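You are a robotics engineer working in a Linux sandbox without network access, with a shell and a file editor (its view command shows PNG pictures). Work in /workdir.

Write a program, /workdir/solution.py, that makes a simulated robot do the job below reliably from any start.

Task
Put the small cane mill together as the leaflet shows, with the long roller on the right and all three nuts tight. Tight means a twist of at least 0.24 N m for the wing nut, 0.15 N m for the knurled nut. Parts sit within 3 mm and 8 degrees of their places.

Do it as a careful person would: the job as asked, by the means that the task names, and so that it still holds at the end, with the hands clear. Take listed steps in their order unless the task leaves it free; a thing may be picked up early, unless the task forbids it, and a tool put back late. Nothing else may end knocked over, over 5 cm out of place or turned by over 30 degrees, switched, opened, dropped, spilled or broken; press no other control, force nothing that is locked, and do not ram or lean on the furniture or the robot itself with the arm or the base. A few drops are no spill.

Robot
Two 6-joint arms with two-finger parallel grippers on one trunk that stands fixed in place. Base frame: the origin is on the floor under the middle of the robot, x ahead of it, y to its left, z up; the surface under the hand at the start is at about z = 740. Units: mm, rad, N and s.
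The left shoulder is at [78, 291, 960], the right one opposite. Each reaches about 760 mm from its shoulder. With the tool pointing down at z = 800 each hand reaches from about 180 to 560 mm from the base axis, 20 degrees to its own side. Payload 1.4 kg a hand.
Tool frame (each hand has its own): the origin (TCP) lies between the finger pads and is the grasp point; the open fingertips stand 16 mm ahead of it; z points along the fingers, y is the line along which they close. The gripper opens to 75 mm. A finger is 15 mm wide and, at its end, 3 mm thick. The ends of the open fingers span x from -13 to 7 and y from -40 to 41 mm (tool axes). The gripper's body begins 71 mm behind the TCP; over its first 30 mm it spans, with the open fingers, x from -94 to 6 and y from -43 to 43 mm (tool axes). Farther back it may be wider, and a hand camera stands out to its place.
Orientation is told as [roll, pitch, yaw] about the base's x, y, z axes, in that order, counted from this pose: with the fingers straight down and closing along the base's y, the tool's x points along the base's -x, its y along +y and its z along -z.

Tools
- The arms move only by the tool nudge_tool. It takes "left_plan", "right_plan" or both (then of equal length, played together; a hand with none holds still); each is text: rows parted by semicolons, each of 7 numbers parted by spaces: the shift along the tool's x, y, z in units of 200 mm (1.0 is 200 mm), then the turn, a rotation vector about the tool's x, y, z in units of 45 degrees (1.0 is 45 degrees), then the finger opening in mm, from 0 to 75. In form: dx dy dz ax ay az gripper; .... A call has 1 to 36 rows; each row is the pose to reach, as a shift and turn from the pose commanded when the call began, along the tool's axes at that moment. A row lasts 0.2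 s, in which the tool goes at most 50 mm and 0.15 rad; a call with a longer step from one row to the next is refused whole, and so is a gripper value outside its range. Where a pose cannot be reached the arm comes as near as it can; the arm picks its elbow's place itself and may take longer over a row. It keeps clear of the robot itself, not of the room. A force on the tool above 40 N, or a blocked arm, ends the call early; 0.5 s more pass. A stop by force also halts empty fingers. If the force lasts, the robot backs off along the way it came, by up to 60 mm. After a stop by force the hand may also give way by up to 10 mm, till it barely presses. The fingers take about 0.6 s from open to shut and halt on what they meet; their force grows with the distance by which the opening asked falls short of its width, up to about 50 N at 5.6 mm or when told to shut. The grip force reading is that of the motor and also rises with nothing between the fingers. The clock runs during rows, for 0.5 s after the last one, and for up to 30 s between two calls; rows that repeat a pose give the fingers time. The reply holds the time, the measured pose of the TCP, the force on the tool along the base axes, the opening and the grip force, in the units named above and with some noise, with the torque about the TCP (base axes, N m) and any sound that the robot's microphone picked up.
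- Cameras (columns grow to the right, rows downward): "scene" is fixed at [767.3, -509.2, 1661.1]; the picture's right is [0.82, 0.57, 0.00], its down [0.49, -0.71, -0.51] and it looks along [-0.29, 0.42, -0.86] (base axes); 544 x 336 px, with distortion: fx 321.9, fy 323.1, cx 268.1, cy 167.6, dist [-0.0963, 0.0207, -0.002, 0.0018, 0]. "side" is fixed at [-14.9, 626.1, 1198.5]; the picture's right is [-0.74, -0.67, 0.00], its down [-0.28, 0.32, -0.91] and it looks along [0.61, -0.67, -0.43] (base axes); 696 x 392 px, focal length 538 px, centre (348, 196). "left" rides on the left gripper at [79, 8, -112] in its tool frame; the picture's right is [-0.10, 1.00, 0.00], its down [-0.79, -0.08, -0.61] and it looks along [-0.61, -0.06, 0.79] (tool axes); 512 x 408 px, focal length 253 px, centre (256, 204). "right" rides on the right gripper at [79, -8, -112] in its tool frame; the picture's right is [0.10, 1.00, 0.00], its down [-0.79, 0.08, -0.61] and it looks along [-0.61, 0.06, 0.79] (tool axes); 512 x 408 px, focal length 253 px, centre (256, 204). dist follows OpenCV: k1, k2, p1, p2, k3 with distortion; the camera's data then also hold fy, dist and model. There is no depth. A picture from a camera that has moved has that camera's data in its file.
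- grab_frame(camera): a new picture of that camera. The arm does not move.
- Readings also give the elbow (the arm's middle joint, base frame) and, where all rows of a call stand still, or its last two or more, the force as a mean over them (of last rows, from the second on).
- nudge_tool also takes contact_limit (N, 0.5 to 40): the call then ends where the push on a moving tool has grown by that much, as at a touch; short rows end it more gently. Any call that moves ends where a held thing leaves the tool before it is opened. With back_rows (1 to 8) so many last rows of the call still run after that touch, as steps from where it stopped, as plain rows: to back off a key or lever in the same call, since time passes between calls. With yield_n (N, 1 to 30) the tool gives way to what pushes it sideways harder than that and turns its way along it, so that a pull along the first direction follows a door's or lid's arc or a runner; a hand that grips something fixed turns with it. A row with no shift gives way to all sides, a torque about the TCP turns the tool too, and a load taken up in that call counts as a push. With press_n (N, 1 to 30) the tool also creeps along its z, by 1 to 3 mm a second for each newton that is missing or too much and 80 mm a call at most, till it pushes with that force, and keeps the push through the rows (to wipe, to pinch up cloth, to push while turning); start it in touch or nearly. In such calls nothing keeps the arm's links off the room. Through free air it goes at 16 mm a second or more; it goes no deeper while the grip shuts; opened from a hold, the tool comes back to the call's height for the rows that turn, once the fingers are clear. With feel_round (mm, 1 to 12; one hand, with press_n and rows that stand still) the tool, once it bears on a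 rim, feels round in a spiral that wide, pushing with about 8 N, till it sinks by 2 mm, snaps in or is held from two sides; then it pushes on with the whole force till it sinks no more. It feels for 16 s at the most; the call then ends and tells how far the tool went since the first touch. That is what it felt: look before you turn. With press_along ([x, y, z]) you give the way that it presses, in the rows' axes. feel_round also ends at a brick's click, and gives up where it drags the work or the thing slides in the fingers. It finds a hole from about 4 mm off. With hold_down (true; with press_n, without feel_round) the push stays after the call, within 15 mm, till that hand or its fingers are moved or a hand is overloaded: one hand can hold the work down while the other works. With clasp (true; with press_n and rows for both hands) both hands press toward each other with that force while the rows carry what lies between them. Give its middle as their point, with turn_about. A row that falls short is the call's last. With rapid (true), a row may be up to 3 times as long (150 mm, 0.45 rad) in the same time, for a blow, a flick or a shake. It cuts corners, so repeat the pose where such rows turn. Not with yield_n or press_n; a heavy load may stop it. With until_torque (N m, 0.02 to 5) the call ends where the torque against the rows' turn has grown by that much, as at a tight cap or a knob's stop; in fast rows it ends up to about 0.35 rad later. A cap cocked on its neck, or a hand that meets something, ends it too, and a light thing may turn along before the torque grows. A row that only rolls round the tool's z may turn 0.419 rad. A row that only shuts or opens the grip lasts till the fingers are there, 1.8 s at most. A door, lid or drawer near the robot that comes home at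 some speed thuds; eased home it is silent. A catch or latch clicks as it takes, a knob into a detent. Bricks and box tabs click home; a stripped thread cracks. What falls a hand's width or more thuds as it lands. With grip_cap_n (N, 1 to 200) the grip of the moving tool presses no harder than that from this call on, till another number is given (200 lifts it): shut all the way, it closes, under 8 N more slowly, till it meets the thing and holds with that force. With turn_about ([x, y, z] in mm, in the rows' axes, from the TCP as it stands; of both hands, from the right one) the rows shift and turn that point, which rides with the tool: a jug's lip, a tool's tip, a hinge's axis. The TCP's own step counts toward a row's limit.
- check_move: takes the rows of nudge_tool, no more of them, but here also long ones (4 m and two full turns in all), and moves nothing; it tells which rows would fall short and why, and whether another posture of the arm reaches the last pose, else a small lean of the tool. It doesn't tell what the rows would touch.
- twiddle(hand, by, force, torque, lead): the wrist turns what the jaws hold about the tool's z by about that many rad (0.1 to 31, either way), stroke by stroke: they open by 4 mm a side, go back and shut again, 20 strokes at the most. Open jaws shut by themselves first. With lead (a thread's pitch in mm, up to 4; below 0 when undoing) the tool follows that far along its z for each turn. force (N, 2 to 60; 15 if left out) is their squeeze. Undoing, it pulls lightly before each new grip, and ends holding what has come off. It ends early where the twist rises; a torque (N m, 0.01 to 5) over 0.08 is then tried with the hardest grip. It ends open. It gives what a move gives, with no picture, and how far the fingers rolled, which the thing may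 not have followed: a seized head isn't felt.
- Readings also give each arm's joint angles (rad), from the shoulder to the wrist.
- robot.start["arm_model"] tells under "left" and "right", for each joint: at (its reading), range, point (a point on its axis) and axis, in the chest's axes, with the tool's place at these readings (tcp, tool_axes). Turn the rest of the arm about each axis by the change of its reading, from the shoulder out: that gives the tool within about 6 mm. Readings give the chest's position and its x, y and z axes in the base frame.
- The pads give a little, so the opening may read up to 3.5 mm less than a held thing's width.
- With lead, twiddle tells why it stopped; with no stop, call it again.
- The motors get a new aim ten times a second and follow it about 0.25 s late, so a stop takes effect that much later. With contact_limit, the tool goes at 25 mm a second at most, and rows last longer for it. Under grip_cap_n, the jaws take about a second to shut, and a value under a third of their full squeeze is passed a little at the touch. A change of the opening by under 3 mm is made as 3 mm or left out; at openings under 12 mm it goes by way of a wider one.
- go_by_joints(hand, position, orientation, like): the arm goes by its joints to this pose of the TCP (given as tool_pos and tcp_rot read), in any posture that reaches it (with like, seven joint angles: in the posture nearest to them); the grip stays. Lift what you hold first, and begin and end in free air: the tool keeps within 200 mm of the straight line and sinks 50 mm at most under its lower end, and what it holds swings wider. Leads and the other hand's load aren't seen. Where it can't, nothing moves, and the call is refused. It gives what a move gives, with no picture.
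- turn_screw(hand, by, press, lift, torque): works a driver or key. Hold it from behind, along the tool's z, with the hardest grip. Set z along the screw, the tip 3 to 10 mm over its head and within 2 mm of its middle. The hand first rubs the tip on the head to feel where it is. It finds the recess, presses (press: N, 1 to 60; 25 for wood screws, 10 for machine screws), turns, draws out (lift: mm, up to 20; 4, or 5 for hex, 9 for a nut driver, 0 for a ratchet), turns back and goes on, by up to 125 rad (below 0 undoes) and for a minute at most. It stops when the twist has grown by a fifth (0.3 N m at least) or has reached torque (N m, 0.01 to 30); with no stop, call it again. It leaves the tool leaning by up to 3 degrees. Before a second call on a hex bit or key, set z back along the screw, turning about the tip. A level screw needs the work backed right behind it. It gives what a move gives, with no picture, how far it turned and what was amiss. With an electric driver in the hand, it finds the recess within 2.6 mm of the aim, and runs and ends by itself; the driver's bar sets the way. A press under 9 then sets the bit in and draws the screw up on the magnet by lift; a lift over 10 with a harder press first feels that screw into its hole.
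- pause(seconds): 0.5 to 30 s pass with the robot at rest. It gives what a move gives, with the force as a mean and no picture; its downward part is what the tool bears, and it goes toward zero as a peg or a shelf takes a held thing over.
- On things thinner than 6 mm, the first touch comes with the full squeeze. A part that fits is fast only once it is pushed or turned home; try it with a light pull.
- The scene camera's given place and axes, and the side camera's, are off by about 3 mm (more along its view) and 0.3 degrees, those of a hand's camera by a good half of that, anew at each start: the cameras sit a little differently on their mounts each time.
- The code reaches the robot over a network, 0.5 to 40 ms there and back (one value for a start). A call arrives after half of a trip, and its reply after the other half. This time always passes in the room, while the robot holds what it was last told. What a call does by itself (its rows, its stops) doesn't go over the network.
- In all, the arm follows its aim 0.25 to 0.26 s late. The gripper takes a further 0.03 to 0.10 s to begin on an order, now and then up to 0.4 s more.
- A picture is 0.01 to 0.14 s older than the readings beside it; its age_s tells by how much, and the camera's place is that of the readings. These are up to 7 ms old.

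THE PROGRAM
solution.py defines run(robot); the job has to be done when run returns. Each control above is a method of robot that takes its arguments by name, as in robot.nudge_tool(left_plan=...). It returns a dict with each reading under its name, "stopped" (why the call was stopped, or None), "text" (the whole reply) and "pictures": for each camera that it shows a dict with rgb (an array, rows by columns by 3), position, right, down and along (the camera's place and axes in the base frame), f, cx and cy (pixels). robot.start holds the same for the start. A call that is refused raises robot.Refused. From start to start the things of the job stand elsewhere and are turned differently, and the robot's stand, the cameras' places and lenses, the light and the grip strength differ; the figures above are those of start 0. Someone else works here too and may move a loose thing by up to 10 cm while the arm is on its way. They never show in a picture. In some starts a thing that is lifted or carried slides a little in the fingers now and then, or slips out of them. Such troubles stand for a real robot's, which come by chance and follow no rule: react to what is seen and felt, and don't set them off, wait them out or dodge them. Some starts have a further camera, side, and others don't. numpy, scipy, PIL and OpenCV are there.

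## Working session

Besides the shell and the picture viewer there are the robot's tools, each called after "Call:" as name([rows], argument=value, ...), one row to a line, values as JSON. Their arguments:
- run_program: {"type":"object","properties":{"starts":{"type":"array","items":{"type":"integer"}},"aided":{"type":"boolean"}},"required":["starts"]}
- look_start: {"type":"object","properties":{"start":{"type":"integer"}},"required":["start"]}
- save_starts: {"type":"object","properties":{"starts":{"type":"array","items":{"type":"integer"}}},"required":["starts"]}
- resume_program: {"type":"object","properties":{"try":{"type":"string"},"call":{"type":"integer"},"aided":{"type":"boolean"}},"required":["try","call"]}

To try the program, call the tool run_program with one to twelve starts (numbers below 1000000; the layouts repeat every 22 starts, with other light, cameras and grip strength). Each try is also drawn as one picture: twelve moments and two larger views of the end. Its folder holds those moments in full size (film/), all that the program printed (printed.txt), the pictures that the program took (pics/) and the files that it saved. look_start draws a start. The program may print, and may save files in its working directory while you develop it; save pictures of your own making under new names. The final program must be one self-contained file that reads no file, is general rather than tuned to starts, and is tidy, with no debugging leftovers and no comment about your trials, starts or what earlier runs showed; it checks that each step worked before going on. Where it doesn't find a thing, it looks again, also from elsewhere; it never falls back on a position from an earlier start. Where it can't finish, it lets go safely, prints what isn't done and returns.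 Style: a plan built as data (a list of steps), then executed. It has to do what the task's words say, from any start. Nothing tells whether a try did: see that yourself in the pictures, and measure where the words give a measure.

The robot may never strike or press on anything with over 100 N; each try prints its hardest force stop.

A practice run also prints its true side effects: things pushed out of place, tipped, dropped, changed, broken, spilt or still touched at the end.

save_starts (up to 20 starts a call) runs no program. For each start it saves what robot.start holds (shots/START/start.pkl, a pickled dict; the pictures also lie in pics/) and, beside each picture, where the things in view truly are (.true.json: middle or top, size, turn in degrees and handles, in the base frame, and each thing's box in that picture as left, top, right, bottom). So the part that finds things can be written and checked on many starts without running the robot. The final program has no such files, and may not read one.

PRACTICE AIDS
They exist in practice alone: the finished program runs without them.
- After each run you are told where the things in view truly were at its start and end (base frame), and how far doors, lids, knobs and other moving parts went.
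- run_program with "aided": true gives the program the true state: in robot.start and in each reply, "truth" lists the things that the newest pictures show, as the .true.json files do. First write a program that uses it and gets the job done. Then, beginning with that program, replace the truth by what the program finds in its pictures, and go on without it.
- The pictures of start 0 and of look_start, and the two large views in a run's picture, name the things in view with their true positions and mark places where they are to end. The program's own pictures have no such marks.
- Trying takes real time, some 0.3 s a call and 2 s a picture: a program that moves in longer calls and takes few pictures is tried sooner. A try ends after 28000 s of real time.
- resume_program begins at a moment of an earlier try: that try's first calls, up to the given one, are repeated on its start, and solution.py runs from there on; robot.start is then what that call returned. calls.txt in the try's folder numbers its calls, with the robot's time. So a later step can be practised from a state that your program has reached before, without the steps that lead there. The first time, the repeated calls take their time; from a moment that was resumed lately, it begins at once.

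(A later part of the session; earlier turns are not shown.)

```bash
cd /workdir && cat src/60_world.py; cat harness.py full.py
```

```text
# ------------------------------------------------------------------------------------- world

# How each kind of thing stands: its heights over the table, the turn after which it looks the
# same, and the share of its edges that must show for it to count as found.
Stance = namedtuple('Stance', 'heights period share')
STANCES = {
    'mill': Stance([0], 4 * QUARTER, 0.34),
    'plate': Stance([12, 0], 2 * QUARTER, 0.45),
    'crank': Stance([0], 4 * QUARTER, 0.38),
    'gear': Stance([0], QUARTER, 0.2),
    'long roller': Stance([8], QUARTER, 0.33),
    'short roller': Stance([8], QUARTER, 0.33),
    'bush': Stance([0], 0, 0.38),
    'knurled nut': Stance([0], 0, 0.38),
    'strainer': Stance([0], 0, 0.38),
    'wing nut': Stance([0], 2 * QUARTER, 0.35),
}
LOOKALIKES = [['plate'], ['crank'], ['gear'], ['long roller', 'short roller'], ['bush', 'knurled nut'],
              ['strainer', 'wing nut']]
NUDGE = np.array([3, 3, 0.5, 0.02, 0.02, 0.15])
SLIP = np.array([2.5, 0.2, 2.5, 0.01, 0.08, 0.02])
Find = namedtuple('Find', 'merit pose')


def standing(position=3.0, yaw=0.1):
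    """The uncertainty of something that stands on the table."""
    return np.array([position, position, 0.25, 0.003, 0.003, yaw])


def yaws(kind, step):
    period = STANCES[kind].period
    return np.linspace(0, period, max(1, round(period / step)), endpoint=False)


def best_fit(fits):
    return max(fits, key=lambda fit: fit.share if fit else -1)


class World:
    """What is known of the table and the hands, kept up to date by pictures."""

    GRAIN = np.diag(np.square([0.08] * 3 + [0.0015] * 3))
    LIKELY, SURE = 0.22, 0.34

    def __init__(self, robot, kinds):
        self.robot, self.belief = robot, Belief()
        self.left, self.right = self.arms = [Arm(robot, self.belief, side) for side in ('left', 'right')]
        self.mill, self.rest, self.block = (Thing(self.belief, kind) for kind in ('mill', 'rest', 'block'))
        self.things, self.lost = [], [Thing(self.belief, kind) for kind in kinds]
        self.fitted, self.steadying = {}, None

    def other(self, arm):
        return self.arms[arm is self.left]

    def loose(self, kind):
        return [thing for thing in self.things if thing.kind == kind and thing.parent is None]

    def on_mill(self, thing):
        """A thing's pose in the mill's axes."""
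        return inverse(self.mill.pose) @ thing.pose

    def admit(self, thing, parent, T, sigmas):
        thing.put(parent, T, sigmas)
        self.things += [thing] * (thing not in self.things)
        self.lost = [each for each in self.lost if each is not thing]

    def lose(self, thing):
        thing.put(None, thing.pose, [0] * 6)
        self.things.remove(thing)
        self.lost.append(thing)

    # following things

    def fitter(self, picture, shape, but=None):
        bodies = picture.hands + [(thing.shape, thing.pose) for thing in self.things if thing is not but]
        return Fitter(picture, shape, bodies)

    def shoot(self, arm, but=None):
        """A new picture from this arm's camera, placed by the fingers and the standing things that it shows."""
        arm.catch_up()
        picture = Picture(self.robot.grab_frame(camera=arm.side)['pictures'][arm.side], arm.camera)
        if not arm.held:
            for finger in arm.fingers:
                self.sight(picture, finger)
        self.refresh(picture)
        for thing in self.things:
            if thing is not but and not isinstance(thing.parent, Arm):
                self.sight(picture, thing)
        return picture

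    def refresh(self, picture):
        picture.fix()
        picture.hands = [(part.shape, part.pose) for arm in self.arms for part in arm.parts
                         if part.kind != 'camera' or arm.camera is not picture.camera]

    def doubt(self, picture, thing):
        """The covariance of a thing's pose as this picture's camera sees it."""
        rows = self.belief.relation(thing, picture.camera)
        return rows @ self.belief.spread @ rows.T + self.GRAIN

    def match(self, picture, thing, turn=0.0, jolt=np.zeros((6, 6)), widest=np.inf):
        """Fits a thing to the picture near where it is expected."""
        spread = self.doubt(picture, thing) + jolt @ jolt.T
        return self.fitter(picture, thing.shape, thing).fit(thing.pose @ flat_pose(yaw=turn), spread, widest)

    def learn(self, picture, thing, fit):
        if fit and fit.share > self.LIKELY:
            self.belief.observe(thing, picture.camera, inverse(picture.pose) @ fit.pose, self.doubt(picture, thing), fit.spread)
            self.refresh(picture) if picture.hands else picture.fix()
        return fit

    def sight(self, picture, thing):
        """Learns from a thing's edges if they are there; returns the fit, or None if too little shows."""
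        return self.learn(picture, thing, self.match(picture, thing))

    def track(self, picture, thing, jolt):
        """Fits a thing that may have been moved along the jolt's columns; also tells whether it was."""
        steady = self.match(picture, thing)
        for scale in (1, 2.5):
            moved = steady and self.match(picture, thing, jolt=scale * jolt)
            if moved and moved.share > max(self.SURE, steady.share + 0.15):
                self.belief.loosen(thing.slot, scale * jolt)
                return moved, True
            if not steady or steady.share > self.SURE:
                break
        return steady, False

    def follow_held(self, picture, thing, settled):
        """A held thing's own camera shows whether it has slid, but cannot well tell how far off it is."""
        slip = adjoint(inverse(thing.local) @ pose(NIB)) * SLIP
        if not settled:
            self.belief.loosen(thing.slot, np.c_[slip / 8, np.diag([0.3] * 3 + [0.005] * 3)])
        fit, slid = self.track(picture, thing, slip)
        if slid or not settled:
            self.learn(picture, thing, fit)
            sight = unit(apply(inverse(thing.pose), picture.eye) - thing.shape.centre)
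            self.belief.loosen(thing.slot, np.r_[1.2 * sight, 0, 0, 0][:, None])
        return fit

    def follow_turned(self, picture, thing, jolt):
        """Finds a thing again that may be turned by any angle."""
        self.belief.loosen(thing.slot, jolt)
        turns = yaws(thing.kind, 15 * DEG) if thing.shape.girth < 40 else [0]
        fit = best_fit(self.match(picture, thing, turn) for turn in turns)
        if fit and fit.share > self.LIKELY:
            turn = wrap(yaw_of(inverse(thing.pose) @ fit.pose), STANCES[thing.kind].period or 1e-6)
            thing.local = thing.local @ flat_pose(yaw=turn)
        return self.sight(picture, thing)

    def look(self, arm, thing, settled=True):
        """Takes a picture and learns from it, last about this thing; tells whether that showed."""
        picture = self.shoot(arm, thing)
        if thing.parent is arm:
            fit = self.follow_held(picture, thing, settled)
        elif isinstance(thing.parent, Arm):
            self.belief.loosen(thing.slot, [0.1] * 3 + [0.002] * 3)
            fit = self.sight(picture, thing)
        elif not settled:
            fit = self.follow_turned(picture, thing, [0, 0, 0, 0, 0, 0.15] if thing.parent else NUDGE)
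        elif thing.parent:
            fit = self.sight(picture, thing)
        else:
            fit = self.learn(picture, thing, self.track(picture, thing, np.diag(NUDGE))[0])
        return self.shows(picture, thing, fit)

    def shows(self, picture, thing, fit):
        """The mill's own edges must not pass for those of a part."""
        if not fit or fit.share < self.LIKELY:
            return False
        return thing.shape.colours[0] == 'green' or self.fitter(picture, thing.shape, thing).greenness(fit.pose) < 0.5

    # finding things

    def charts(self, pictures):
        """Each picture's colour maps, with what is known already left out."""
        masks = (sum(picture.outline(*body) for body in self.fitter(picture, None).screens) for picture in pictures)
        return [picture.colours(cv2.dilate(mask, np.ones((3, 3))) > 0) for picture, mask in zip(pictures, masks)]

    def votes(self, kind, pictures, charts):
        """The poses at which this kind's colours best stand out in the pictures, each with its score."""
        shape, probes = SHAPES[kind], SHAPES[kind].probes()
        colour, points = next(iter(probes.items()))
        middle = points[:, 2].mean() * UP
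        heart = {colour: points[np.argsort(np.linalg.norm(points - middle, axis=1))[:6]]}
        ring = {colour: middle + [(shape.girth + 12) * rot_z(a)[0] for a in np.arange(10) * np.pi / 5]}

        def vote(spots, yaw, probes):
            evidence = np.vstack([picture.sample(chart[colour], spots, points @ rot_z(-yaw))
                                  for picture, chart in zip(pictures, charts) for colour, points in probes.items()])
            return evidence.sum(0) / (abs(evidence).sum(0) + 0.5 * len(evidence) / len(pictures))

        def contrast(spots):
            return vote(spots, 0, heart) > np.maximum(vote(spots, 0, ring) + 0.4, 0)

        found = []
        for height in STANCES[kind].heights:
            spots = bench(max(3, shape.radius / 25)) + height * UP
            spots = np.vstack([part[contrast(part)] for part in np.array_split(spots, 4)])[:20000]
            if not len(spots):
                continue
            turns = yaws(kind, 8 / shape.girth)
            scores = np.array([vote(spots, yaw, probes) for yaw in turns])
            best, turn = scores.max(0) - 0.3 * (vote(spots, 0, ring) + 0.8), turns[scores.argmax(0)]
            for _ in range(7):
                k = best.argmax()
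                if best[k] > 0.15:
                    found.append((best[k], flat_pose(*spots[k], turn[k])))
                best[np.linalg.norm(spots - spots[k], axis=1) < 1.3 * shape.girth] = -1
        return found

    def find_mill(self, picture):
        """Looks for the mill's base, which then tells every later picture where its camera is."""
        for _, guess in self.votes('mill', [picture], self.charts([picture]))[:2]:
            self.mill.put(None, guess, standing(25, 0.15))
            fit = self.match(picture, self.mill, widest=8)
            if fit and fit.share > STANCES['mill'].share:
                self.learn(picture, self.mill, fit)
                self.things.append(self.mill)
                return True
        return False

    def judge(self, kind, vote, guess, pictures):
        """Fits a thing of this kind near the guess in the clearest pictures; None if it is not there."""
        shape = SHAPES[kind]
        fitters = [self.fitter(picture, shape) for picture in pictures]
        fitters.sort(key=lambda fitter: -len(fitter.visible(guess)[0]) / np.linalg.norm(fitter.picture.eye - guess[:3, 3]))
        turns = yaws(kind, 15 * DEG) if shape.girth < 40 else [0]
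        spread = np.diag(np.square(standing(3.5, 0.12 if shape.girth < 40 else 0.05)))
        best = best_fit(fitters[0].fit(guess @ flat_pose(yaw=turn), spread) for turn in turns)
        if not best:
            return None
        spread = np.diag(np.square(standing(2, 0.05)))
        fits = [best, *filter(None, (fitter.fit(best.pose, spread) for fitter in fitters[1:3]))]
        share, telltale = np.average([(fit.share, fit.telltale) for fit in fits], 0, [fit.count for fit in fits])
        return Find(share + (telltale + vote) / 2, upright(best.pose)) if share > STANCES[kind].share else None

    def search(self, pictures):
        """Looks for the lost things in the pictures, the big ones first."""
        for kinds in LOOKALIKES:
            wanted, sites = [thing for thing in self.lost if thing.kind in kinds], []
            charts = wanted and self.charts(pictures)
            for kind in sorted({thing.kind for thing in wanted}):
                finds = (self.judge(kind, *candidate, pictures) for candidate in self.votes(kind, pictures, charts))
                for find in sorted(filter(None, finds), key=lambda find: -find.merit):
                    near = (site for site in sites for other in site.values()
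                            if np.linalg.norm(other.pose[:2, 3] - find.pose[:2, 3]) < 1.4 * SHAPES[kind].girth)
                    site = next(near, {})
                    sites += [site] * (not site)
                    site.setdefault(kind, find)
            merits = [[site[thing.kind].merit if thing.kind in site else 0 for site in sites] for thing in wanted]
            for row, column in zip(*linear_sum_assignment(merits, maximize=True)) if sites else ():
                if merits[row][column]:
                    self.admit(wanted[row], None, sites[column][wanted[row].kind].pose, standing())
                    self.add_stand(wanted[row])

    def add_stand(self, thing):
        """The plate lies on a rest and the two rollers stand in a block."""
        rollers = [roller.position for roller in self.loose('long roller') + self.loose('short roller')]
        if thing.kind == 'plate' and thing.position[2] > TABLE + 6:
            self.admit(self.rest, None, shifted(thing.pose, -12 * UP), standing())
        elif 'roller' in thing.kind and len(rollers) == 2:
            middle, (dx, dy, _) = np.mean(rollers, 0), rollers[1] - rollers[0]
            self.admit(self.block, None, flat_pose(*middle[:2], TABLE, np.arctan2(dy, dx)), standing())


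from dev import *
import io,json,re,traceback,functools
LOG=None; R=None
def log(*a):
    global LOG
    if LOG is None: LOG=open('log.txt','a',buffering=1)
    print('#%d %.0fs'%(R.n,R.clock),*a,file=LOG)
class Spy:
    def __init__(s,r,n=0): s.r,s.n,s.start,s.Refused,s.truth,s.last,s.clock=r,n,r.start,r.Refused,r.start.get('truth'),None,0; s.wait=0; s.cpu=time.process_time(); s.worst=0
    def __getattr__(s,k):
        f=getattr(s.r,k)
        def g(**kw):
            s.n+=1; t=time.time(); c=time.process_time()-s.cpu
            if c>15: log('cpu gap %.0f'%c)
            try: r=f(**kw)
            except s.Refused as e: log('REFUSED',k,e); raise
            finally: s.wait+=time.time()-t; s.cpu=time.process_time()
            s.truth=r.get('truth') or s.truth
            if 'clock' in r: s.clock=r['clock']; s.last=r
            if r.get('stopped'): log('STOPPED',r['stopped'])
            for key in r:
                if key not in KEYS and key!='taken' and 'joints allow' not in key and 'mean force' not in key: log('key',key,str(r[key])[:200])
            return r
        return g
KEYS={'clock','stopped','text','pictures','truth','chest position','chest axes'}|{a+'_'+b for a in('left','right') for b in('tool_pos','tcp_rot','force','moment','opening','finger_force','joint angles','elbow')}
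class P(pickle.Pickler):
    def persistent_id(s,o):
        if isinstance(o,Spy): return 'robot'
        if isinstance(o,Shape): return next(k for k,v in SHAPES.items() if v is o)
def save(state,robot,tag=''):
    with open(f'state{robot.n}.pkl','wb') as f: P(f).dump(state)
    open('states.txt','a').write(f'{robot.n} {tag}\n')
def load(run,n,robot=None,start=None):
    class U(pickle.Unpickler):
        def persistent_load(s,k): return robot if k=='robot' else SHAPES[k]
    return U(open(f'/workdir/runs/{int(run):03d}_start{start_no() if start is None else start}/state{n}.pkl','rb')).load()
def dump(w,p,arm,focus,shares):
    with open('looks.pkl','ab') as f: pickle.dump(dict(png=cv2.imencode('.jpg',p.rgb[:,:,::-1],[1,95,cv2.IMWRITE_JPEG_SAMPLING_FACTOR,cv2.IMWRITE_JPEG_SAMPLING_FACTOR_444])[1],lens=dict(f=p.focal,cx=p.middle[0]+.5,cy=p.middle[1]+.5),n=w.robot.n,side=arm.side,cam=p.camera.pose,shares=shares,truth=w.robot.truth if w.robot.start.get('truth') else None,focus=[(t.kind,t.pose) for t in focus],things=[(t.kind,t.pose) for t in w.things],hands=[(t.kind,t.pose) for a in w.arms for t in a.parts if not(t.kind=='camera' and a is arm)]),f)
def tru(w,t):
    c=[x for x in (w.robot.truth or []) if NAMES.get(x['name'])==t.kind]
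    if not c: return ''
    x=min(c,key=lambda x:np.linalg.norm(true_pose(x)[1][:3,3]-t.position)); T=true_pose(x)[1]
    return '| err %s tilt %s yaw %s'%((t.position-T[:3,3]).round(1),x['tilt'],x['yaw'])
def rel(w,t):
    T=w.on_mill(t); return '%s lean %.1f yaw %.0f'%(T[:3,3].round(1),lean_of(T)/DEG,yaw_of(T)/DEG)
S=dict(pic=None,fits=[],inlook=False)
def wrap_(owner,name):
    def deco(g):
        f=getattr(owner,name); h=lambda *a,**k: g(f,*a,**k); h.__name__=name; setattr(owner,name,h); return h
    return deco
@wrap_(World,'shoot')
def _(f,w,arm,but=None):
    S['fits']=[]; p=S['pic']=f(w,arm,but)
    if not S['inlook']: dump(w,p,arm,[],[]); log('shoot',arm.side,' '.join('%s %.2f'%(k[:4],v) for k,v in S['fits']))
    return p
@wrap_(World,'learn')
def _(f,w,p,t,fit):
    if fit: S['fits'].append((t.kind,fit.share))
    return f(w,p,t,fit)
@wrap_(World,'shows')
def _(f,w,p,t,fit):
    S['fit']=fit; return f(w,p,t,fit)
@wrap_(World,'look')
def _(f,w,arm,t,settled=True):
    S['inlook']=True
    try: r=f(w,arm,t,settled)
    finally: S['inlook']=False
    fit=S['fit']; dump(w,S['pic'],arm,[t],[fit and fit.share]); S['pic']=None
    log('look',arm.side[0],t.kind,'' if settled else 'uns','OK' if r else 'NO',fit and '%.2f/%d'%(fit.share,fit.count),'mill %.2f'%dict(S['fits']).get('mill',0),rel(w,t),tru(w,t))
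    return r
@wrap_(World,'search')
def _(f,w,pics):
    before=list(w.lost); f(w,pics)
    for t in before:
        if t not in w.lost: log('found',t.kind,t.position.round(0),'%.0f'%(yaw_of(t.pose)/DEG),true_err(t))
    log('still lost',[t.kind for t in w.lost])
def true_err(t):
    c=[np.linalg.norm(T[:2,3]-t.position[:2]) for k,T in truth_of(start_no()) if k==t.kind]
    return 'off %.0f'%min(c)+(' WRONG' if min(c)>15 else '')
def start_no(): return int(re.search(r'start(\d+)',os.getcwd()).group(1))
@wrap_(Arm,'ease')
def _(f,a,goal):
    f(a,goal); d=difference(pose(goal[:3,3]),pose(a.position,a.pose[:3,:3]@goal[:3,:3].T))
    log('ease',a.side[0],'miss',d[:3].round(1),(d[3:]/DEG).round(1),'trail',(a.trail*1e3).round(0),'w %.1f'%a.weight,'q3 %.2f'%a.q[2])
for name in ('dip','press','lift','set_grip','glide'):
    @wrap_(Arm,name)
    def _(f,a,*x,name=name,**k):
        z=a.position; f(a,*x,**k); log(name,a.side[0],'' if name=='glide' else '%.1f'%x[0],'moved',(a.position-z).round(1),'F',a.force,'open',a.opening)
@wrap_(Arm,'drag')
def _(f,a,*x,**k):
    z=a.position; h=heading_of(a.pose); r=f(a,*x,**k); log('drag',a.side[0],'moved',(a.position-z).round(1),'turn %.0f'%(wrap(heading_of(a.pose)-h)/DEG),'F',a.force,'M',a.moment,'open',a.opening); return r
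@wrap_(Insertion,'miss')
def _(f,i):
    r=f(i); log('miss %.2f'%r); return r
@wrap_(mill,'take')
def _(f,w,t,c):
    T=upright(t.pose)@c.tool; log('TAKE',t.kind,c.arm.side,'cost %.1f'%c.cost,'at',t.position.round(0),'head %.0f tilt %.0f'%(heading_of(T)/DEG,np.arccos(-T[2,2])/DEG),'goal',c.goal[:3,3].round(0)); return f(w,t,c)
@wrap_(mill,'travel')
def _(f,w,a,goal,*x):
    t=time.process_time(); n=R.clock; f(w,a,goal,*x); log('travel',a.side[0],goal[:3,3].round(0),'miss',(a.position-goal[:3,3]).round(0),'cpu %.1f sim %.0f'%(time.process_time()-t,R.clock-n))
@wrap_(mill,'attempt')
def _(f,w,action,*d):
    def g(w,*d):
        try: action(w,*d)
        except Trouble as e: log('TROUBLE',e,'@',' < '.join(x.name for x in traceback.extract_tb(e.__traceback__)[::-1] if 'mill.py' in x.filename)); raise
    return f(w,g,*d)
def go(robot,run=None,call=0,first=None,last=99,before=None):
    global R
    R=robot=Spy(robot,call); t0=time.time()
    if run is None: w,k=World(robot,[s.details[0].kind for s in PLAN if s.action is fit_part]),0
    else: w,k=load(run,call,robot); w.robot=robot
    if before: before(w)
    for k in range(k if first is None else first,min(last+1,len(PLAN))):
        step=PLAN[k]; log('=====',k,step.name); c,n=robot.clock,robot.n
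        try: ok=mill.carry_out(w,step)
        except Exception: log(traceback.format_exc()); print(traceback.format_exc()[-900:]); return w
        print(k,'ok' if ok else 'FAILED','#%d %.0fs'%(robot.n,robot.clock),end='; ' if ok else '\n')
        if not ok: give_up(w); break
        save((w,k+1),robot,step.name)
    print('\nreal %.0f s, waited %.0f, cpu %.0f'%(time.time()-t0,robot.wait,time.process_time()))
    return w
import sys; sys.path.insert(0,'/workdir')
from harness import *
def run(robot): go(robot)
```

```bash
cd /workdir && cat src/20_shapes.py
```

```text
# ------------------------------------------------------------------------------------ shapes

class Shape:
    """A rigid body as a union of convex solids, with the edges that show on it."""

    def __init__(self, spacing=1.0):
        self.spacing = spacing
        self.solids, self.colours, self.creases, self.flanks = [], [], [], []
        self.colour, self.telltale = None, (np.inf, -np.inf)

    def paint(self, colour):
        self.colour = colour
        return self

    def told_by(self, radius, height):
        """Its edges within this radius and above this height tell it from a thing that looks alike."""
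        self.telltale = radius, height
        return self

    def solid(self, points):
        self.solids.append(np.asarray(points, float))
        self.colours.append(self.colour)
        return self

    def steps(self, length):
        count = max(1, round(length / self.spacing))
        return (np.arange(count) + 0.5) / count

    def crease(self, points, tangents, face_a, face_b):
        self.creases.append(np.stack(np.broadcast_arrays(points, tangents, face_a, face_b), 1))

    def line(self, a, b, face_a, face_b):
        a, b = np.array(a, float), np.array(b, float)
        self.crease(a + self.steps(np.linalg.norm(b - a))[:, None] * (b - a), unit(b - a), face_a, face_b)

    def circle(self, radius, centre, slope, facing):
        angle = 2 * np.pi * self.steps(2 * np.pi * radius)
        out = np.c_[np.cos(angle), np.sin(angle), 0 * angle]
        side = facing * UP if slope is None else unit(out + slope * UP)
        self.crease(centre + radius * out, np.cross(UP, out), side, facing * UP)

    def prism(self, outline, z0, z1, frame=np.eye(4)):
        """The outline is convex and runs anticlockwise."""
        low, high = (apply(frame, [(x, y, z) for x, y in outline]) for z in (z0, z1))
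        top = frame[:3, 2]
        side = unit(np.cross(low - np.roll(low, 1, 0), top))
        for i in range(len(outline)):
            self.line(high[i - 1], high[i], side[i], top)
            self.line(low[i - 1], low[i], side[i], -top)
            self.line(low[i - 1], high[i - 1], side[i - 1], side[i])
        return self.solid(np.r_[low, high])

    def box(self, xs, ys, z0, z1):
        (x0, x1), (y0, y1) = sorted(xs), sorted(ys)
        return self.prism([(x0, y0), (x1, y0), (x1, y1), (x0, y1)], z0, z1)

    def lathe(self, profile, at=(0, 0)):
        """A convex turned body; the profile lists (height, radius) from the bottom up."""
        ring = [(np.cos(a), np.sin(a)) for a in np.arange(20) * np.pi / 10]
        slopes = []
        for (z0, r0), (z1, r1) in zip(profile, profile[1:]):
            t = self.steps(z1 - z0)
            slopes.append((r0 - r1) / (z1 - z0))
            self.flanks.append(np.stack(np.broadcast_arrays(*at, z0 + t * (z1 - z0), r0 + t * (r1 - r0), slopes[-1]), 1))
        for end, facing in ((0, -1), (-1, 1)):
            self.circle(profile[end][1], np.r_[at, profile[end][0]], slopes[end], facing)
        return self.solid([(at[0] + r * c, at[1] + r * s, z) for z, r in profile for c, s in ring])

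    def rod(self, radius, z0, z1, at=(0, 0)):
        return self.lathe([(z0, radius), (z1, radius)], at)

    def hole(self, radius, z, at=(0, 0)):
        self.circle(radius, np.r_[at, z], None, 1)
        return self

    def square_hole(self, half, z):
        corners = [(half, half, z), (-half, half, z), (-half, -half, z), (half, -half, z)]
        for i in range(4):
            self.line(corners[i - 1], corners[i], UP, UP)
        return self

    def finish(self):
        """Works out the solids' planes and skin, and drops the edges that are buried or flush."""
        hulls = [ConvexHull(points) for points in self.solids]
        planes = [np.unique(hull.equations.round(4), axis=0) for hull in hulls]
        self.planes = np.vstack(planes).astype(np.float32)
        self.first = np.cumsum([0] + [len(p) for p in planes[:-1]])
        corners = np.vstack(self.solids)
        self.low, self.high = corners.min(0), corners.max(0)
        self.centre = (self.low + self.high) / 2
        self.radius = np.linalg.norm(corners - self.centre, axis=1).max()
        self.girth = np.linalg.norm(corners[:, :2], axis=1).max()
        skin = np.vstack([cover(hull.points[face]) for hull in hulls for face in hull.simplices])
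        self.skin = thinned(skin, 2 + self.spacing)
        self.skin = self.skin[self.depth(self.skin) > -0.5]
        self.flanks = np.vstack([np.zeros((0, 5)), *self.flanks])
        self.creases = np.vstack([np.zeros((0, 4, 3)), *self.creases])
        points, tangents, face_a, face_b = self.creases.transpose(1, 0, 2)
        across = unit(np.cross(tangents, face_a))
        filled = sum(self.depth(points + 0.6 * (np.cos(a) * face_a + np.sin(a) * across)) < 0
                     for a in (np.arange(12) + 0.5) * np.pi / 6)
        drawn = (face_a * face_b).sum(1) > 0.999
        self.creases = self.creases[drawn | ((filled != 6) & (filled < 11))]
        return self

    def probes(self):
        """Points spread through the body, by colour."""
        probes = {}
        for solid, colour in zip(self.solids, self.colours):
            hull = ConvexHull(solid.mean(0) + 0.75 * (solid - solid.mean(0)))
            probes.setdefault(colour, []).extend(np.vstack([cover(hull.points[face]) for face in hull.simplices]))
        return {colour: thinned(np.array(points), 2 + np.sqrt(len(self.skin)) / 4) for colour, points in probes.items()}

    def depth(self, points):
        """About the distance of each point from the body; negative inside it."""
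        return np.maximum.reduceat(points @ self.planes[:, :3].T + self.planes[:, 3], self.first, axis=1).min(1)

    def gap(self, points, reach):
        """The least distance of the points from the body, as far as it is under the reach."""
        near = points[((points > self.low - reach) & (points < self.high + reach)).all(1)]
        return self.depth(near.astype(np.float32)).min(initial=reach)

    def hides(self, points, eye, grow=-0.25):
        """Which of the points this body, grown by so much, hides from the eye."""
        hidden = np.zeros(len(points), bool)
        rays, centre = unit(points - eye), self.centre - eye
        near = np.flatnonzero(centre @ centre - (rays @ centre) ** 2 < (self.radius + 2 * abs(grow)) ** 2)
        if len(near):
            start = (self.planes[:, :3] @ eye + self.planes[:, 3] - grow).astype(np.float32)
            rate = (points[near] - eye).astype(np.float32) @ self.planes[:, :3].T
            cross = -start / np.where(rate == 0, 1e-9, rate)
            enter = np.maximum.reduceat(np.where(rate < 0, cross, 0), self.first, axis=1)
            leave = np.minimum.reduceat(np.where(rate >= 0, cross, 1), self.first, axis=1)
            hidden[near] = (enter < leave).any(1)
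        return hidden

    def edges(self, eye):
        """Points and tangents of the creases and outlines that face the eye."""
        points, tangents, face_a, face_b = self.creases.transpose(1, 0, 2)
        sight = unit(eye - points)
        facing = np.maximum((sight * face_a).sum(1), (sight * face_b).sum(1)) > 0.04
        found = [(points[facing], tangents[facing])]
        x, y, z, radius, slope = self.flanks.T
        grazing = (radius - slope * (eye[2] - z)) / np.hypot(eye[0] - x, eye[1] - y)
        shows = abs(grazing) < 0.95
        for side in (1, -1):
            angle = np.arctan2(eye[1] - y, eye[0] - x) + side * np.arccos(np.clip(grazing, -1, 1))
            out = np.c_[np.cos(angle), np.sin(angle), 0 * angle]
            found.append(((np.c_[x, y, z] + radius[:, None] * out)[shows], unit(UP - slope[:, None] * out)[shows]))
        return tuple(np.vstack(each) for each in zip(*found))


def cover(triangle, spacing=2.5):
    """Points all over a triangle."""
    a, b, c = min((np.roll(triangle, k, 0) for k in range(3)), key=lambda t: np.linalg.norm(t[1] - t[2]))
    along = np.linspace(0, 1, int(np.linalg.norm(b - a) / spacing) + 2)[:, None, None]
    across = np.linspace(0, 1, int(np.linalg.norm(c - b) / spacing) + 2)[:, None]
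    return (a + along * (b - a + across * (c - b))).reshape(-1, 3)


def thinned(points, spacing):
    return points[np.unique(np.round(points / spacing) @ [1, 1e3, 1e6], return_index=True)[1]]


def both(half):
    return -half, half


def mill_shape():
    """The bolted base: x points away from its spout and the origin lies on the table."""
    s = Shape(2.5).paint('green')
    s.box(both(49.1), both(114.4), 0, 8.1).box(both(35.3), both(103.1), 8.1, 39.5)
    s.box((32.4, 35.9), both(63.8), 39.5, 47).box((-83.3, -35.3), both(31.3), 24.8, 39.6)
    s.box((-83.8, -80.2), both(31.8), 39.6, 47.2).rod(18.5, 39.6, 48.2, (-59.1, 0)).hole(15.05, 48.2, (-59.1, 0))
    for k in both(1):
        s.box(both(35.9), (60.3 * k, 63.8 * k), 39.5, 47).box((-35.9, -32.4), (28.2 * k, 63.8 * k), 39.5, 47)
        s.box((-83.8, -35.9), (28.2 * k, 31.8 * k), 39.6, 47.2)
        s.rod(13.9, 39.5, 51.3, (0, 24 * k)).hole(9.35, 51.3, (0, 24 * k))
        s.lathe([(39.5, 14), (118.2, 10.8)], (0, 85.1 * k))
    for k in both(1):
        s.paint('steel').rod(3.9, 118.2, 142.7, (0, 85.1 * k))
    return s


def roller_shape(square_top):
    s = Shape(1.5).paint('steel').rod(5.5, 0, 14).rod(21.8, 14, 69).rod(5.5, 69, 83.4)
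    return s.box(both(4.1), both(4.1), 83.4, square_top)


def plate_shape():
    s = Shape(1.5).paint('green').box(both(100), both(16), 0, 10)
    for k in both(1):
        s.hole(6.3, 10, (24 * k, 0)).hole(4.45, 10, (85.1 * k, 0))
    return s


def gear_shape():
    s = Shape().paint('red').rod(19.65, 0, 8.2).box(both(8.5), both(8.5), 8.2, 18.1).square_hole(4.8, 18.1)
    for k in range(12):
        s.prism([(18.65, -3.2), (27.1, -0.8), (27.1, 0.8), (18.65, 3.2)], 0, 8.2, flat_pose(yaw=k * np.pi / 6))
    return s


def crank_shape():
    s = Shape(1.5).paint('black').box(both(10), both(10), 0, 13.2).square_hole(5.4, 13.2)
    s.box((10, 111.2), both(5.5), 0, 9.3)
    return s.paint('wood').lathe([(9.3, 6.6), (22, 11.2), (47, 11.2), (59, 8)], (102.1, 0))


def wing_nut_shape():
    s = Shape().paint('steel').lathe([(0, 9.0), (10.6, 7.6)]).hole(4, 10.6)
    for yaw in (0, np.pi):
        s.prism([(7, 0.9), (14.1, 8), (18.15, 13.8), (18, 20.5), (11.9, 20.6), (7, 10.6)], -1.8, 1.8,
                pose(R=rot_z(yaw) @ rot([QUARTER, 0, 0])))
    return s


def rest_shape():
    s = Shape(2).paint('wood')
    for k in both(1):
        s.box((54.4 * k, 65.9 * k), both(29.6), 0, 12)
    return s


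# Sections through a finger of the shut gripper, from the tip back: z, near x, far x, inner y, outer y.
FINGER = [(15.8, 5.7, -2.8, 0.05, 2.45), (3.8, 5.9, -14.7, 0.05, 4.6), (-12.7, 6.1, -29.3, 0.85, 7.5),
          (-36.3, 6.4, -51.3, 2.5, 17.1), (-50, 6.6, -91, 3.4, 22.7), (-66, 6.6, -91, 3.4, 25)]


def finger_shape(side):
    """The finger on this side of the tool's y; its edges are the outline that the hand camera sees."""
    s = Shape(1.5)
    rings = np.array([[(far, side * inner, z), (near, side * outer, z), (near, side * inner, z), (far, side * outer, z)]
                      for z, near, far, inner, outer in FINGER])
    for a, b in zip(rings, rings[1:]):
        s.solid(np.r_[a, b])
    for a, b in zip(rings, rings[1:4]):
        for corner in (0, 1):
            s.line(a[corner], b[corner], (1, 0, 0), (1, 0, 0))
    return s.solid(list(itertools.product((-92, 7), (-22 * side, 25 * side), (-72, -62))))


def palm_shape():
    """The gripper's body and the wrist motor behind it."""
    s = Shape(4)
    for xs, ys, zs in (((-94, 7), 43, (-95, -71)), ((-74, -12), 30, (-140, -95)), ((-135, -14), 31, (-200, -136))):
        s.solid(list(itertools.product(xs, both(ys), zs)))
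    return s


def camera_shape():
    """The hand camera and its stalk, in the tool's axes."""
    s = Shape(3).solid(list(itertools.product((74, 108), both(22), (-144, -110))))
    return s.solid(list(itertools.product((-14, 74), both(14), (-136, -120))))


SHAPES = {
    'mill': mill_shape(),
    'strainer': Shape().paint('steel').rod(14.5, 0, 27).lathe([(27, 14.5), (30, 11.5)]),
    'bush': Shape().paint('brass').rod(8.45, 0, 10.7).rod(12.9, 10.7, 20).hole(7.3, 20).told_by(9, 19),
    'short roller': roller_shape(102).told_by(9, 95),
    'long roller': roller_shape(113.8).rod(2.75, 113.8, 127).told_by(9, 104),
    'plate': plate_shape(),
    'wing nut': wing_nut_shape(),
    'gear': gear_shape(),
    'crank': crank_shape(),
    'knurled nut': Shape().paint('brass').rod(12.7, 0.7, 14).hole(3, 14).told_by(9, 13),
    'block': Shape(3).paint('wood').box(both(70), both(30), 0, 22),
    'rest': rest_shape(),
    'finger -': finger_shape(-1),
    'finger +': finger_shape(1),
    'palm': palm_shape(),
    'camera': camera_shape(),
}
for shape in SHAPES.values():
    shape.finish()
```

```bash
cd /workdir && cat src/30_sight.py; cat lg.sh tr.py ov.py sub.py plan1.py
```

```text
# ------------------------------------------------------------------------------------- sight

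def bench(spacing):
    """A grid of points on the part of the table that the arms can reach."""
    points = np.stack(np.meshgrid(np.arange(260, 760, spacing), np.arange(-620, 620, spacing), TABLE), -1).reshape(-1, 3)
    return points[np.hypot(points[:, 0] - 60, abs(points[:, 1]) - 300) < 740]


class Picture:
    """One picture of a hand camera, with the measurements that model fitting needs."""

    BINS = 8

    def __init__(self, data, camera):
        self.camera, self.rgb = camera, data['rgb']
        self.focal, self.middle = data['f'], np.array([data['cx'], data['cy']]) - 0.5
        self.size = np.array(self.rgb.shape[1::-1])
        self.tones = cv2.GaussianBlur((255 * (self.rgb / 255) ** 0.6).astype(np.float32), (0, 0), 0.6)
        gx, gy = (cv2.Sobel(self.tones, -1, *order, scale=1 / 8) for order in ((1, 0), (0, 1)))
        xx, xy, yy = ((a * b).sum(2) for a, b in ((gx, gx), (gx, gy), (gy, gy)))
        power = xx + yy + 1e-3
        self.faint = max(4.0, 2.5 * float(np.sqrt(np.median(power))))
        strength = 255 * power / (power + self.faint ** 2)
        self.slopes = [np.uint8(((xx * c * c + 2 * xy * c * s + yy * s * s) / power) ** 4 * strength)
                       for a in np.arange(self.BINS) * np.pi / self.BINS for c, s in [np.float32([np.cos(a), np.sin(a)])]]
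        self.tensor = cv2.GaussianBlur(np.dstack([xx, 2 * xy, yy]), (0, 0), 1.0)
        self.spreads, self.hands = {}, []
        self.fix()

    def fix(self):
        """Takes over where the camera is now believed to be."""
        self.pose = self.camera.pose
        self.eye = self.pose[:3, 3]

    def carry(self, change):
        """Goes along with a change in where the whole scene is believed to be."""
        self.pose, self.hands = change @ self.pose, [(shape, change @ T) for shape, T in self.hands]
        self.eye = self.pose[:3, 3]
        return self

    def project(self, points):
        seen = (points - self.eye) @ self.pose[:3, :3]
        return self.focal * seen[..., :2] / np.maximum(seen[..., 2:], 1) + self.middle, seen

    def holds(self, pixels, seen, border=3):
        return (seen[..., 2] > 20) & (pixels > border).all(-1) & (pixels < self.size - 1 - border).all(-1)

    def flow(self, points):
        """The points' pixels, and how these move as the points do."""
        pixels, seen = self.project(points)
        across, along = self.pose[:3, :2].T, self.pose[:3, 2]
        return pixels, (self.focal * across - (pixels - self.middle)[:, :, None] * along) / seen[:, 2, None, None]

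    def outline(self, shape, T):
        """The pixels that a shape covers."""
        mask = np.zeros(self.rgb.shape[:2], np.uint8)
        for solid in shape.solids:
            pixels, seen = self.project(apply(T, solid))
            if seen[:, 2].min() > 5:
                cv2.fillConvexPoly(mask, cv2.convexHull((pixels * 16).astype(np.int32)), 1, shift=4)
        return mask

    def colours(self, hidden):
        """Maps of how much each pixel speaks for each colour, from -5 to 5, judged against the table's own."""
        logs = np.log(cv2.GaussianBlur(self.rgb.astype(np.float32), (0, 0), 0.7) + 6)
        tints = logs[..., [0, 2, 1]] - logs[..., 1:2] * np.float32([1, 1, 0])
        spots, seen = self.project(bench(20))
        column, row = spots[self.holds(spots, seen)].astype(int).T
        red, blue, light = np.moveaxis(tints - np.median(tints[row, column][~hidden[row, column]], 0), 2, 0)
        grey = (red > -0.2) & (red < 0.08 - 0.2 * blue) & (blue > -0.3)
        brass = (blue < -0.25) & (red > 0.05) & (red < 0.1 - 0.33 * blue)
        classes = {'green': red < -0.25, 'red': (red > 0.45) & (blue > -0.4), 'brass': brass,
                   'wood': (red > 0.08) & (red < 0.4) & ~brass, 'black': (abs(red) < 0.2) & (light < -1.05),
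                   'steel': grey & (light > -1.7) & (light < np.where(blue > 0.12, 0.05, -0.4))}
        against = np.where(light > -1.2, -5, -1)
        return {name: np.int8(np.where(match, 5, against) * ~hidden) for name, match in classes.items()}

    def sample(self, chart, spots, offsets):
        """The chart's values at each spot plus each offset; zero outside the picture."""
        lens = np.array([[self.focal, 0, self.middle[0]], [0, self.focal, self.middle[1]], [0, 0, 1]]) @ self.pose[:3, :3].T
        x, y, z = np.float32(lens @ (spots - self.eye).T)[:, None] + np.float32(lens @ offsets.T)[:, :, None]
        z = np.maximum(z, 1)
        return cv2.remap(chart, x / z, y / z, cv2.INTER_NEAREST) / np.float32(5)

    def agreement(self, pixels, normals, slack):
        """How much the pixels look like edges with their normals, give or take so many pixels."""
        if slack not in self.spreads:
            disc = cv2.getStructuringElement(cv2.MORPH_ELLIPSE, (2 * slack - 1,) * 2)
            self.spreads[slack] = np.stack([cv2.GaussianBlur(cv2.dilate(s, disc), (0, 0), 0.5 * slack) for s in self.slopes])
        bins = np.round(np.arctan2(normals[:, 1], normals[:, 0]) * self.BINS / np.pi).astype(int) % self.BINS
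        spots = np.clip(pixels + 0.5, 0, self.size - 1).astype(np.int32)
        return self.spreads[slack][bins, spots[..., 1], spots[..., 0]].mean(-1) / 255

    def nearest_edges(self, pixels, normals, reach):
        """The offset along each normal to the likeliest edge, and how clear that edge is."""
        offsets = np.arange(-reach - 1, reach + 1.01, 0.5)
        line = 0
        for step in (-1, 0, 1):
            spots = (pixels + step * normals[:, ::-1] * [1, -1])[:, None] + offsets[:, None] * normals[:, None]
            line = line + cv2.remap(self.tones, spots.astype(np.float32), None, cv2.INTER_CUBIC,
                                    borderMode=cv2.BORDER_REPLICATE) / 3
        slope, offsets = np.linalg.norm(line[:, 2:] - line[:, :-2], axis=2), offsets[2:-2]
        trio = slope[:, :-2], slope[:, 1:-1], slope[:, 2:]
        score = ((trio[1] > trio[0]) & (trio[1] >= trio[2])) * np.sqrt(trio[1]) * np.exp(-(offsets / reach) ** 2)
        rows, best = np.arange(len(pixels)), score.argmax(1)
        a, b, c = (part[rows, best] for part in trio)
        peak = score[rows, best] > 0
        found = offsets[best] + peak * 0.25 * (c - a) / np.maximum(2 * b - a - c, 1e-6)
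        tensor = cv2.remap(self.tensor, np.float32(pixels + found[:, None] * normals)[None], None, cv2.INTER_LINEAR)[0]
        straight = (tensor * normals[:, [0, 0, 1]] * normals[:, [0, 1, 1]]).sum(1) / (tensor[:, 0] + tensor[:, 2] + 1e-3)
        return found, peak * np.minimum(straight / 0.9, 1) ** 3 * b ** 4 / (b ** 4 + self.faint ** 4)


Fit = namedtuple('Fit', 'pose spread share telltale count')


class Fitter:
    """Fits the edges of one shape to one picture; screens are the (shape, pose) that may hide it."""

    MOST = 260
    SIZE_ERROR = 0.4

    def __init__(self, picture, shape, screens):
        self.picture, self.shape, self.screens = picture, shape, screens
        self.random = np.random.default_rng(0)

    def unhidden(self, T, points):
        """The indices of those of the shape's points that nothing hides."""
        keep = np.flatnonzero(~self.shape.hides(points, apply(inverse(T), self.picture.eye)))
        for shape, S in self.screens:
            back = inverse(S)
            keep = keep[~shape.hides(apply(back @ T, points[keep]), apply(back, self.picture.eye), 0.8)]
        return keep

    def greenness(self, T):
        """How much of the shape's place in the picture has the mill's colour."""
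        skin = self.shape.skin
        pixels, seen = self.picture.project(apply(T, skin[self.unhidden(T, skin)]))
        column, row = pixels[self.picture.holds(pixels, seen)].astype(int).T
        red, green, _ = self.picture.rgb[row, column].T
        return (red + 4.0 < 0.75 * green).sum() / max(1, len(red))

    def visible(self, T):
        """The edge points in plain view at this pose, about evenly spread over the picture."""
        picture, eye = self.picture, apply(inverse(T), self.picture.eye)
        points, tangents = self.shape.edges(eye)
        pixels, seen = picture.project(apply(T, points))
        stride = self.shape.spacing * picture.focal / np.maximum(seen[:, 2], 1)
        stride *= np.linalg.norm(np.cross(tangents, unit(points - eye)), axis=1)
        weight = np.cumsum(np.minimum(stride / 1.5, 1) * picture.holds(pixels, seen))
        keep = np.flatnonzero(np.diff(np.floor(weight * min(1, 3 * self.MOST / weight.max(initial=1))), prepend=0))
        keep = keep[self.unhidden(T, points[keep])]
        keep = keep[np.linspace(0, len(keep) - 1, min(len(keep), self.MOST)).astype(int)]
        return points[keep], tangents[keep]

    def linearise(self, T, points, tangents):
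        """Pixels, edge normals, and how the pixels move with a small change of the pose."""
        pixels, flow = self.picture.flow(apply(T, points))
        flow = flow @ T[:3, :3]
        normals = unit(np.einsum('nij,nj->ni', flow, tangents))[:, ::-1] * [1, -1]
        return pixels, normals, np.concatenate([flow, np.cross(points[:, None], flow)], 2)

    def fit(self, guess, spread, widest=np.inf):
        """The likeliest pose near the guess, whose error has this covariance; None if too little shows.

        The search keeps within about the widest number of pixels.
        """
        root, z = np.linalg.cholesky(spread), np.zeros(6)

        def at(z):
            change = root @ z
            return guess @ pose(change[:3], rot(change[3:]))

        edges = self.visible(guess)
        for slack, sweep in ((4, widest), (2, 5), (1, 2)):
            if len(edges[0]) < 25:
                return None
            pixels, normals, motion = self.linearise(at(z), *(part[::2] for part in edges))
            motion = motion @ root
            power, ways = np.linalg.eigh(np.einsum('nij,nik->jk', motion, motion) / len(motion))
            if power[-1] > (0.5 * slack) ** 2:
                draws = self.random.normal(size=(int(min(4000, 300 + 400 * power[-1] / slack ** 2)), 6))
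                draws[0] = 0
                draws = draws / np.sqrt(1 / 1.4 ** 2 + np.maximum(power, 0) / sweep ** 2) @ ways.T
                moved = pixels + (draws @ motion.reshape(-1, 6).T).reshape(len(draws), -1, 2)
                score = self.picture.agreement(moved, normals, slack) - 0.003 * ((z + draws) ** 2).sum(1)
                z = z + draws[score.argmax()]
                edges = self.visible(at(z))
        if len(edges[0]) < 25:
            return None
        for reach in (3, 2, 2):
            pixels, normals, motion = self.linearise(at(z), *edges)
            offsets, clear = self.picture.nearest_edges(pixels, normals, reach)
            rows = np.einsum('ni,nij->nj', normals, motion)
            swell = ((edges[0] - self.shape.centre) * rows[:, :3]).sum(1) * self.SIZE_ERROR / self.shape.radius
            rows, step = np.c_[rows @ root, swell], np.zeros(7)
            for scale in (reach / 2, reach / 3, reach / 4, reach / 4):
                weights = clear / (1 + ((offsets - rows @ step) / scale) ** 2) * 4 / (1 + len(rows) / 80)
                information = np.eye(7) + rows.T @ (rows * weights[:, None])
                step = np.linalg.solve(information, rows.T @ (weights * offsets) - np.r_[z, 0])
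            z = z + step[:6]
        matches = clear * np.exp(-((offsets - rows @ step) / 0.8) ** 2)
        telling = (np.hypot(*edges[0].T[:2]) < self.shape.telltale[0]) & (edges[0][:, 2] > self.shape.telltale[1])
        return Fit(at(z), root @ np.linalg.inv(information)[:6, :6] @ root.T, matches.mean() - 0.002 * z @ z,
                   (matches[telling].sum() + 1) / (telling.sum() + 3), len(rows))


#!/bin/bash
# lg.sh RUN START from to
f=$(ls -d runs/$(printf %03d $1)_start$2)/log.txt
awk -v a=$3 -v b=$4 '{n=substr($1,2)+0; if(n>=a&&n<=b) print}' $f | grep -v "stops so far" | grep -v "${5:-zzzz}" | sed -e 's/  */ /g' -e 's/\[ /[/g' -e 's/\. / /g' -e 's/\.\]/]/g' | cut -c1-${W:-190}
# tr.py RUN START from to : truth of the focus thing at each look
from dev import *
def looks2(run,s):
    L={}
    with open(f'/workdir/runs/{int(run):03d}_start{s}/looks.pkl','rb') as f:
        while True:
            try: e=pickle.load(f); L[e['n']]=e
            except EOFError: return L
def near(e):
    k,T=e['focus'][0]; c=[x for x in e['truth'] or [] if NAMES.get(x['name'])==k]
    return min(c,key=lambda x:np.linalg.norm(true_pose(x)[1][:3,3]-T[:3,3])) if c else None
if __name__=='__main__':
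    L=looks2(*sys.argv[1:3]); a,b=map(int,sys.argv[3:5])
    for n,e in L.items():
        if a<=n<=b and e['focus']:
            x=near(e); print(n,e['side'][0],e['focus'][0][0],x and (x['centre'],x['foot_top_z'],x['yaw'],x['tilt']))
# python3 ov.py RUN n1 n2 ... [-s scale] [-b halfbox] : overlays round the focus thing
from dev import *
import glob,json,argparse
ap=argparse.ArgumentParser(); ap.add_argument('run'); ap.add_argument('start'); ap.add_argument('ns',nargs='*',type=int); ap.add_argument('-s',type=float,default=3); ap.add_argument('-b',type=int,default=60); ap.add_argument('-c',type=int,default=3); ap.add_argument('-r',action='store_true'); A=ap.parse_args()
d=f'runs/{int(A.run):03d}_start{A.start}'; L={}
with open(d+'/looks.pkl','rb') as f:
    while True:
        try: e=pickle.load(f); L[e['n']]=e
        except EOFError: break
if not A.ns: print(' '.join('%d%s'%(n,e['side'][0]) for n,e in L.items())); sys.exit()
class C: pass
ims=[];labs=[]
for n in A.ns:
    n=min(L,key=lambda m:abs(m-n)); e=L[n]; c=C(); c.pose=e['cam']
    p=Picture(dict(rgb=cv2.imdecode(e['png'],1)[:,:,::-1],**e['lens']),c); s=A.s
    im=cv2.resize((255*(p.rgb[:,:,::-1]/255.)**.6).astype(np.uint8),None,fx=s,fy=s,interpolation=cv2.INTER_CUBIC)
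    for i,(k,T) in enumerate([] if A.r else e['things']+e['hands'][:2]+e['hands'][3:6]):
        if k in('palm','camera'): continue
        f=Fitter(p,SHAPES[k],[(SHAPES[a],b) for a,b in e['things']+e['hands'] if b is not T]); f.MOST=700 if k=='mill' else 260
        for x in (p.project(apply(T,f.visible(T)[0]))[0]+.5)*s-.5: cv2.circle(im,(int(x[0]*16),int(x[1]*16)),int(min(14,6*s)),(255,0,255),-1,cv2.LINE_AA,4)
    if e['focus'] and A.b:
        k,T=e['focus'][0]; u=p.project(apply(T,SHAPES[k].centre))[0]; u=np.clip(u,A.b,p.size-A.b); im=im[int((u[1]-A.b)*s):int((u[1]+A.b)*s),int((u[0]-A.b)*s):int((u[0]+A.b)*s)]
    ims.append(np.ascontiguousarray(im[::-1,::-1])); labs.append('%d%s %s'%(n,e['side'][0],[x and round(float(x),2) for x in e['shares']]))
mont(ims,'v/a.png',min(A.c,len(ims)),labels=labs)
def sub(f,a,b,n=1):
    import glob
    f=glob.glob(f'/workdir/src/{f}*')[0] if f[0].isdigit() else f
    s=open(f).read(); assert a in s,(f,a); open(f,'w').write(s.replace(a,b,n))
def span(f,a,b,new):
    import glob
    f=glob.glob(f'/workdir/src/{f}*')[0] if f[0].isdigit() else f
    s=open(f).read(); i=s.index(a); j=s.index(b,i+1) if b else len(s); open(f,'w').write(s[:i]+new+s[j:])
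from dev import *
M=pickle.load(open('mills.pkl','rb'))
def ht(T): return round(heading_of(T)/DEG),round(np.arccos(-T[2,2])/DEG)
FULL=os.environ.get('FULL')
def mk(k):
    w=World(Fake(pickle.load(open(f'shots/{k}/start.pkl','rb'))),[])
    w.admit(w.mill,None,M[k%22],[0]*6)
    for n,T in truth_of(k): w.admit(getattr(w,n) if n in('rest','block') else Thing(w.belief,n),None,T,standing())
    return w,w.mill
if __name__=='__main__':
  for k in [int(a) for a in sys.argv[1:]] or range(22):
    w,m=mk(k); out=[]; t0=time.time()
    for st in PLAN:
        if st.action is tighten and FULL:
            nut=w.fitted[st.details[0]]
            for z in (0,1):
                try: s=plan_sweep(w,nut,[a for a in w.arms if a is not w.steadying]); out.append('%s %d..%d/%d'%(s.arm.side[0],s.first/DEG,s.last/DEG,s.tilt/DEG))
                except Trouble: out.append('XX')
                nut.local[2,3]=st.details[1]
        if st.action is hold_crank:
            def g(w,t,c): 
                T=tool_on(t,c); c.arm.q=c.arm.aim=c.arm.posture(T); out.append('hold %s %.0f %s'%(c.arm.side[0],c.cost,ht(T))); c.arm.glide=lambda *a:0
            mill.grasp=g
            try: hold_crank(w,*st.details)
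            except Trouble: out.append('holdXX')
        if st.action is not fit_part: continue
        seat=st.details[0]; kind=seat.kind; goals=goals_for(w,seat)
        def pl(t): return Place(w,t,[upright(t.pose)],GRIPS[kind]),Place(w,t,[m.pose@g for g in goals],GRIPS[kind],2)
        c,t=min(((plan_carry(*pl(t)),t) for t in w.loose(kind)),key=lambda x:x[0].cost); s=''
        if c.cost>8 and 'roller' not in kind:
            t1=time.time(); leg=plan_relay(w,t,pl(t)[1],c.cost-4); s='(%.0f>%s %.0fs)'%(c.cost,leg and '%s%.0f'%(leg.arm.side[0],leg.cost),time.time()-t1)
            if leg: t.put(None,upright(leg.goal),[0]*6); c=plan_carry(*pl(t))
        if FULL or s or c.cost>3: out.append(kind[:2]+s+(':X' if not c.arm else ':%s%.0f %d,%d/%d'%(c.arm.side[0],c.cost,ht(t.pose@c.tool)[0],*ht(c.goal@c.tool))))
        t.put(m,goals[0],[0]*6); w.fitted[seat]=t
    print(k,'%.0fs'%(time.time()-t0),'|'.join(out),flush=True)
```

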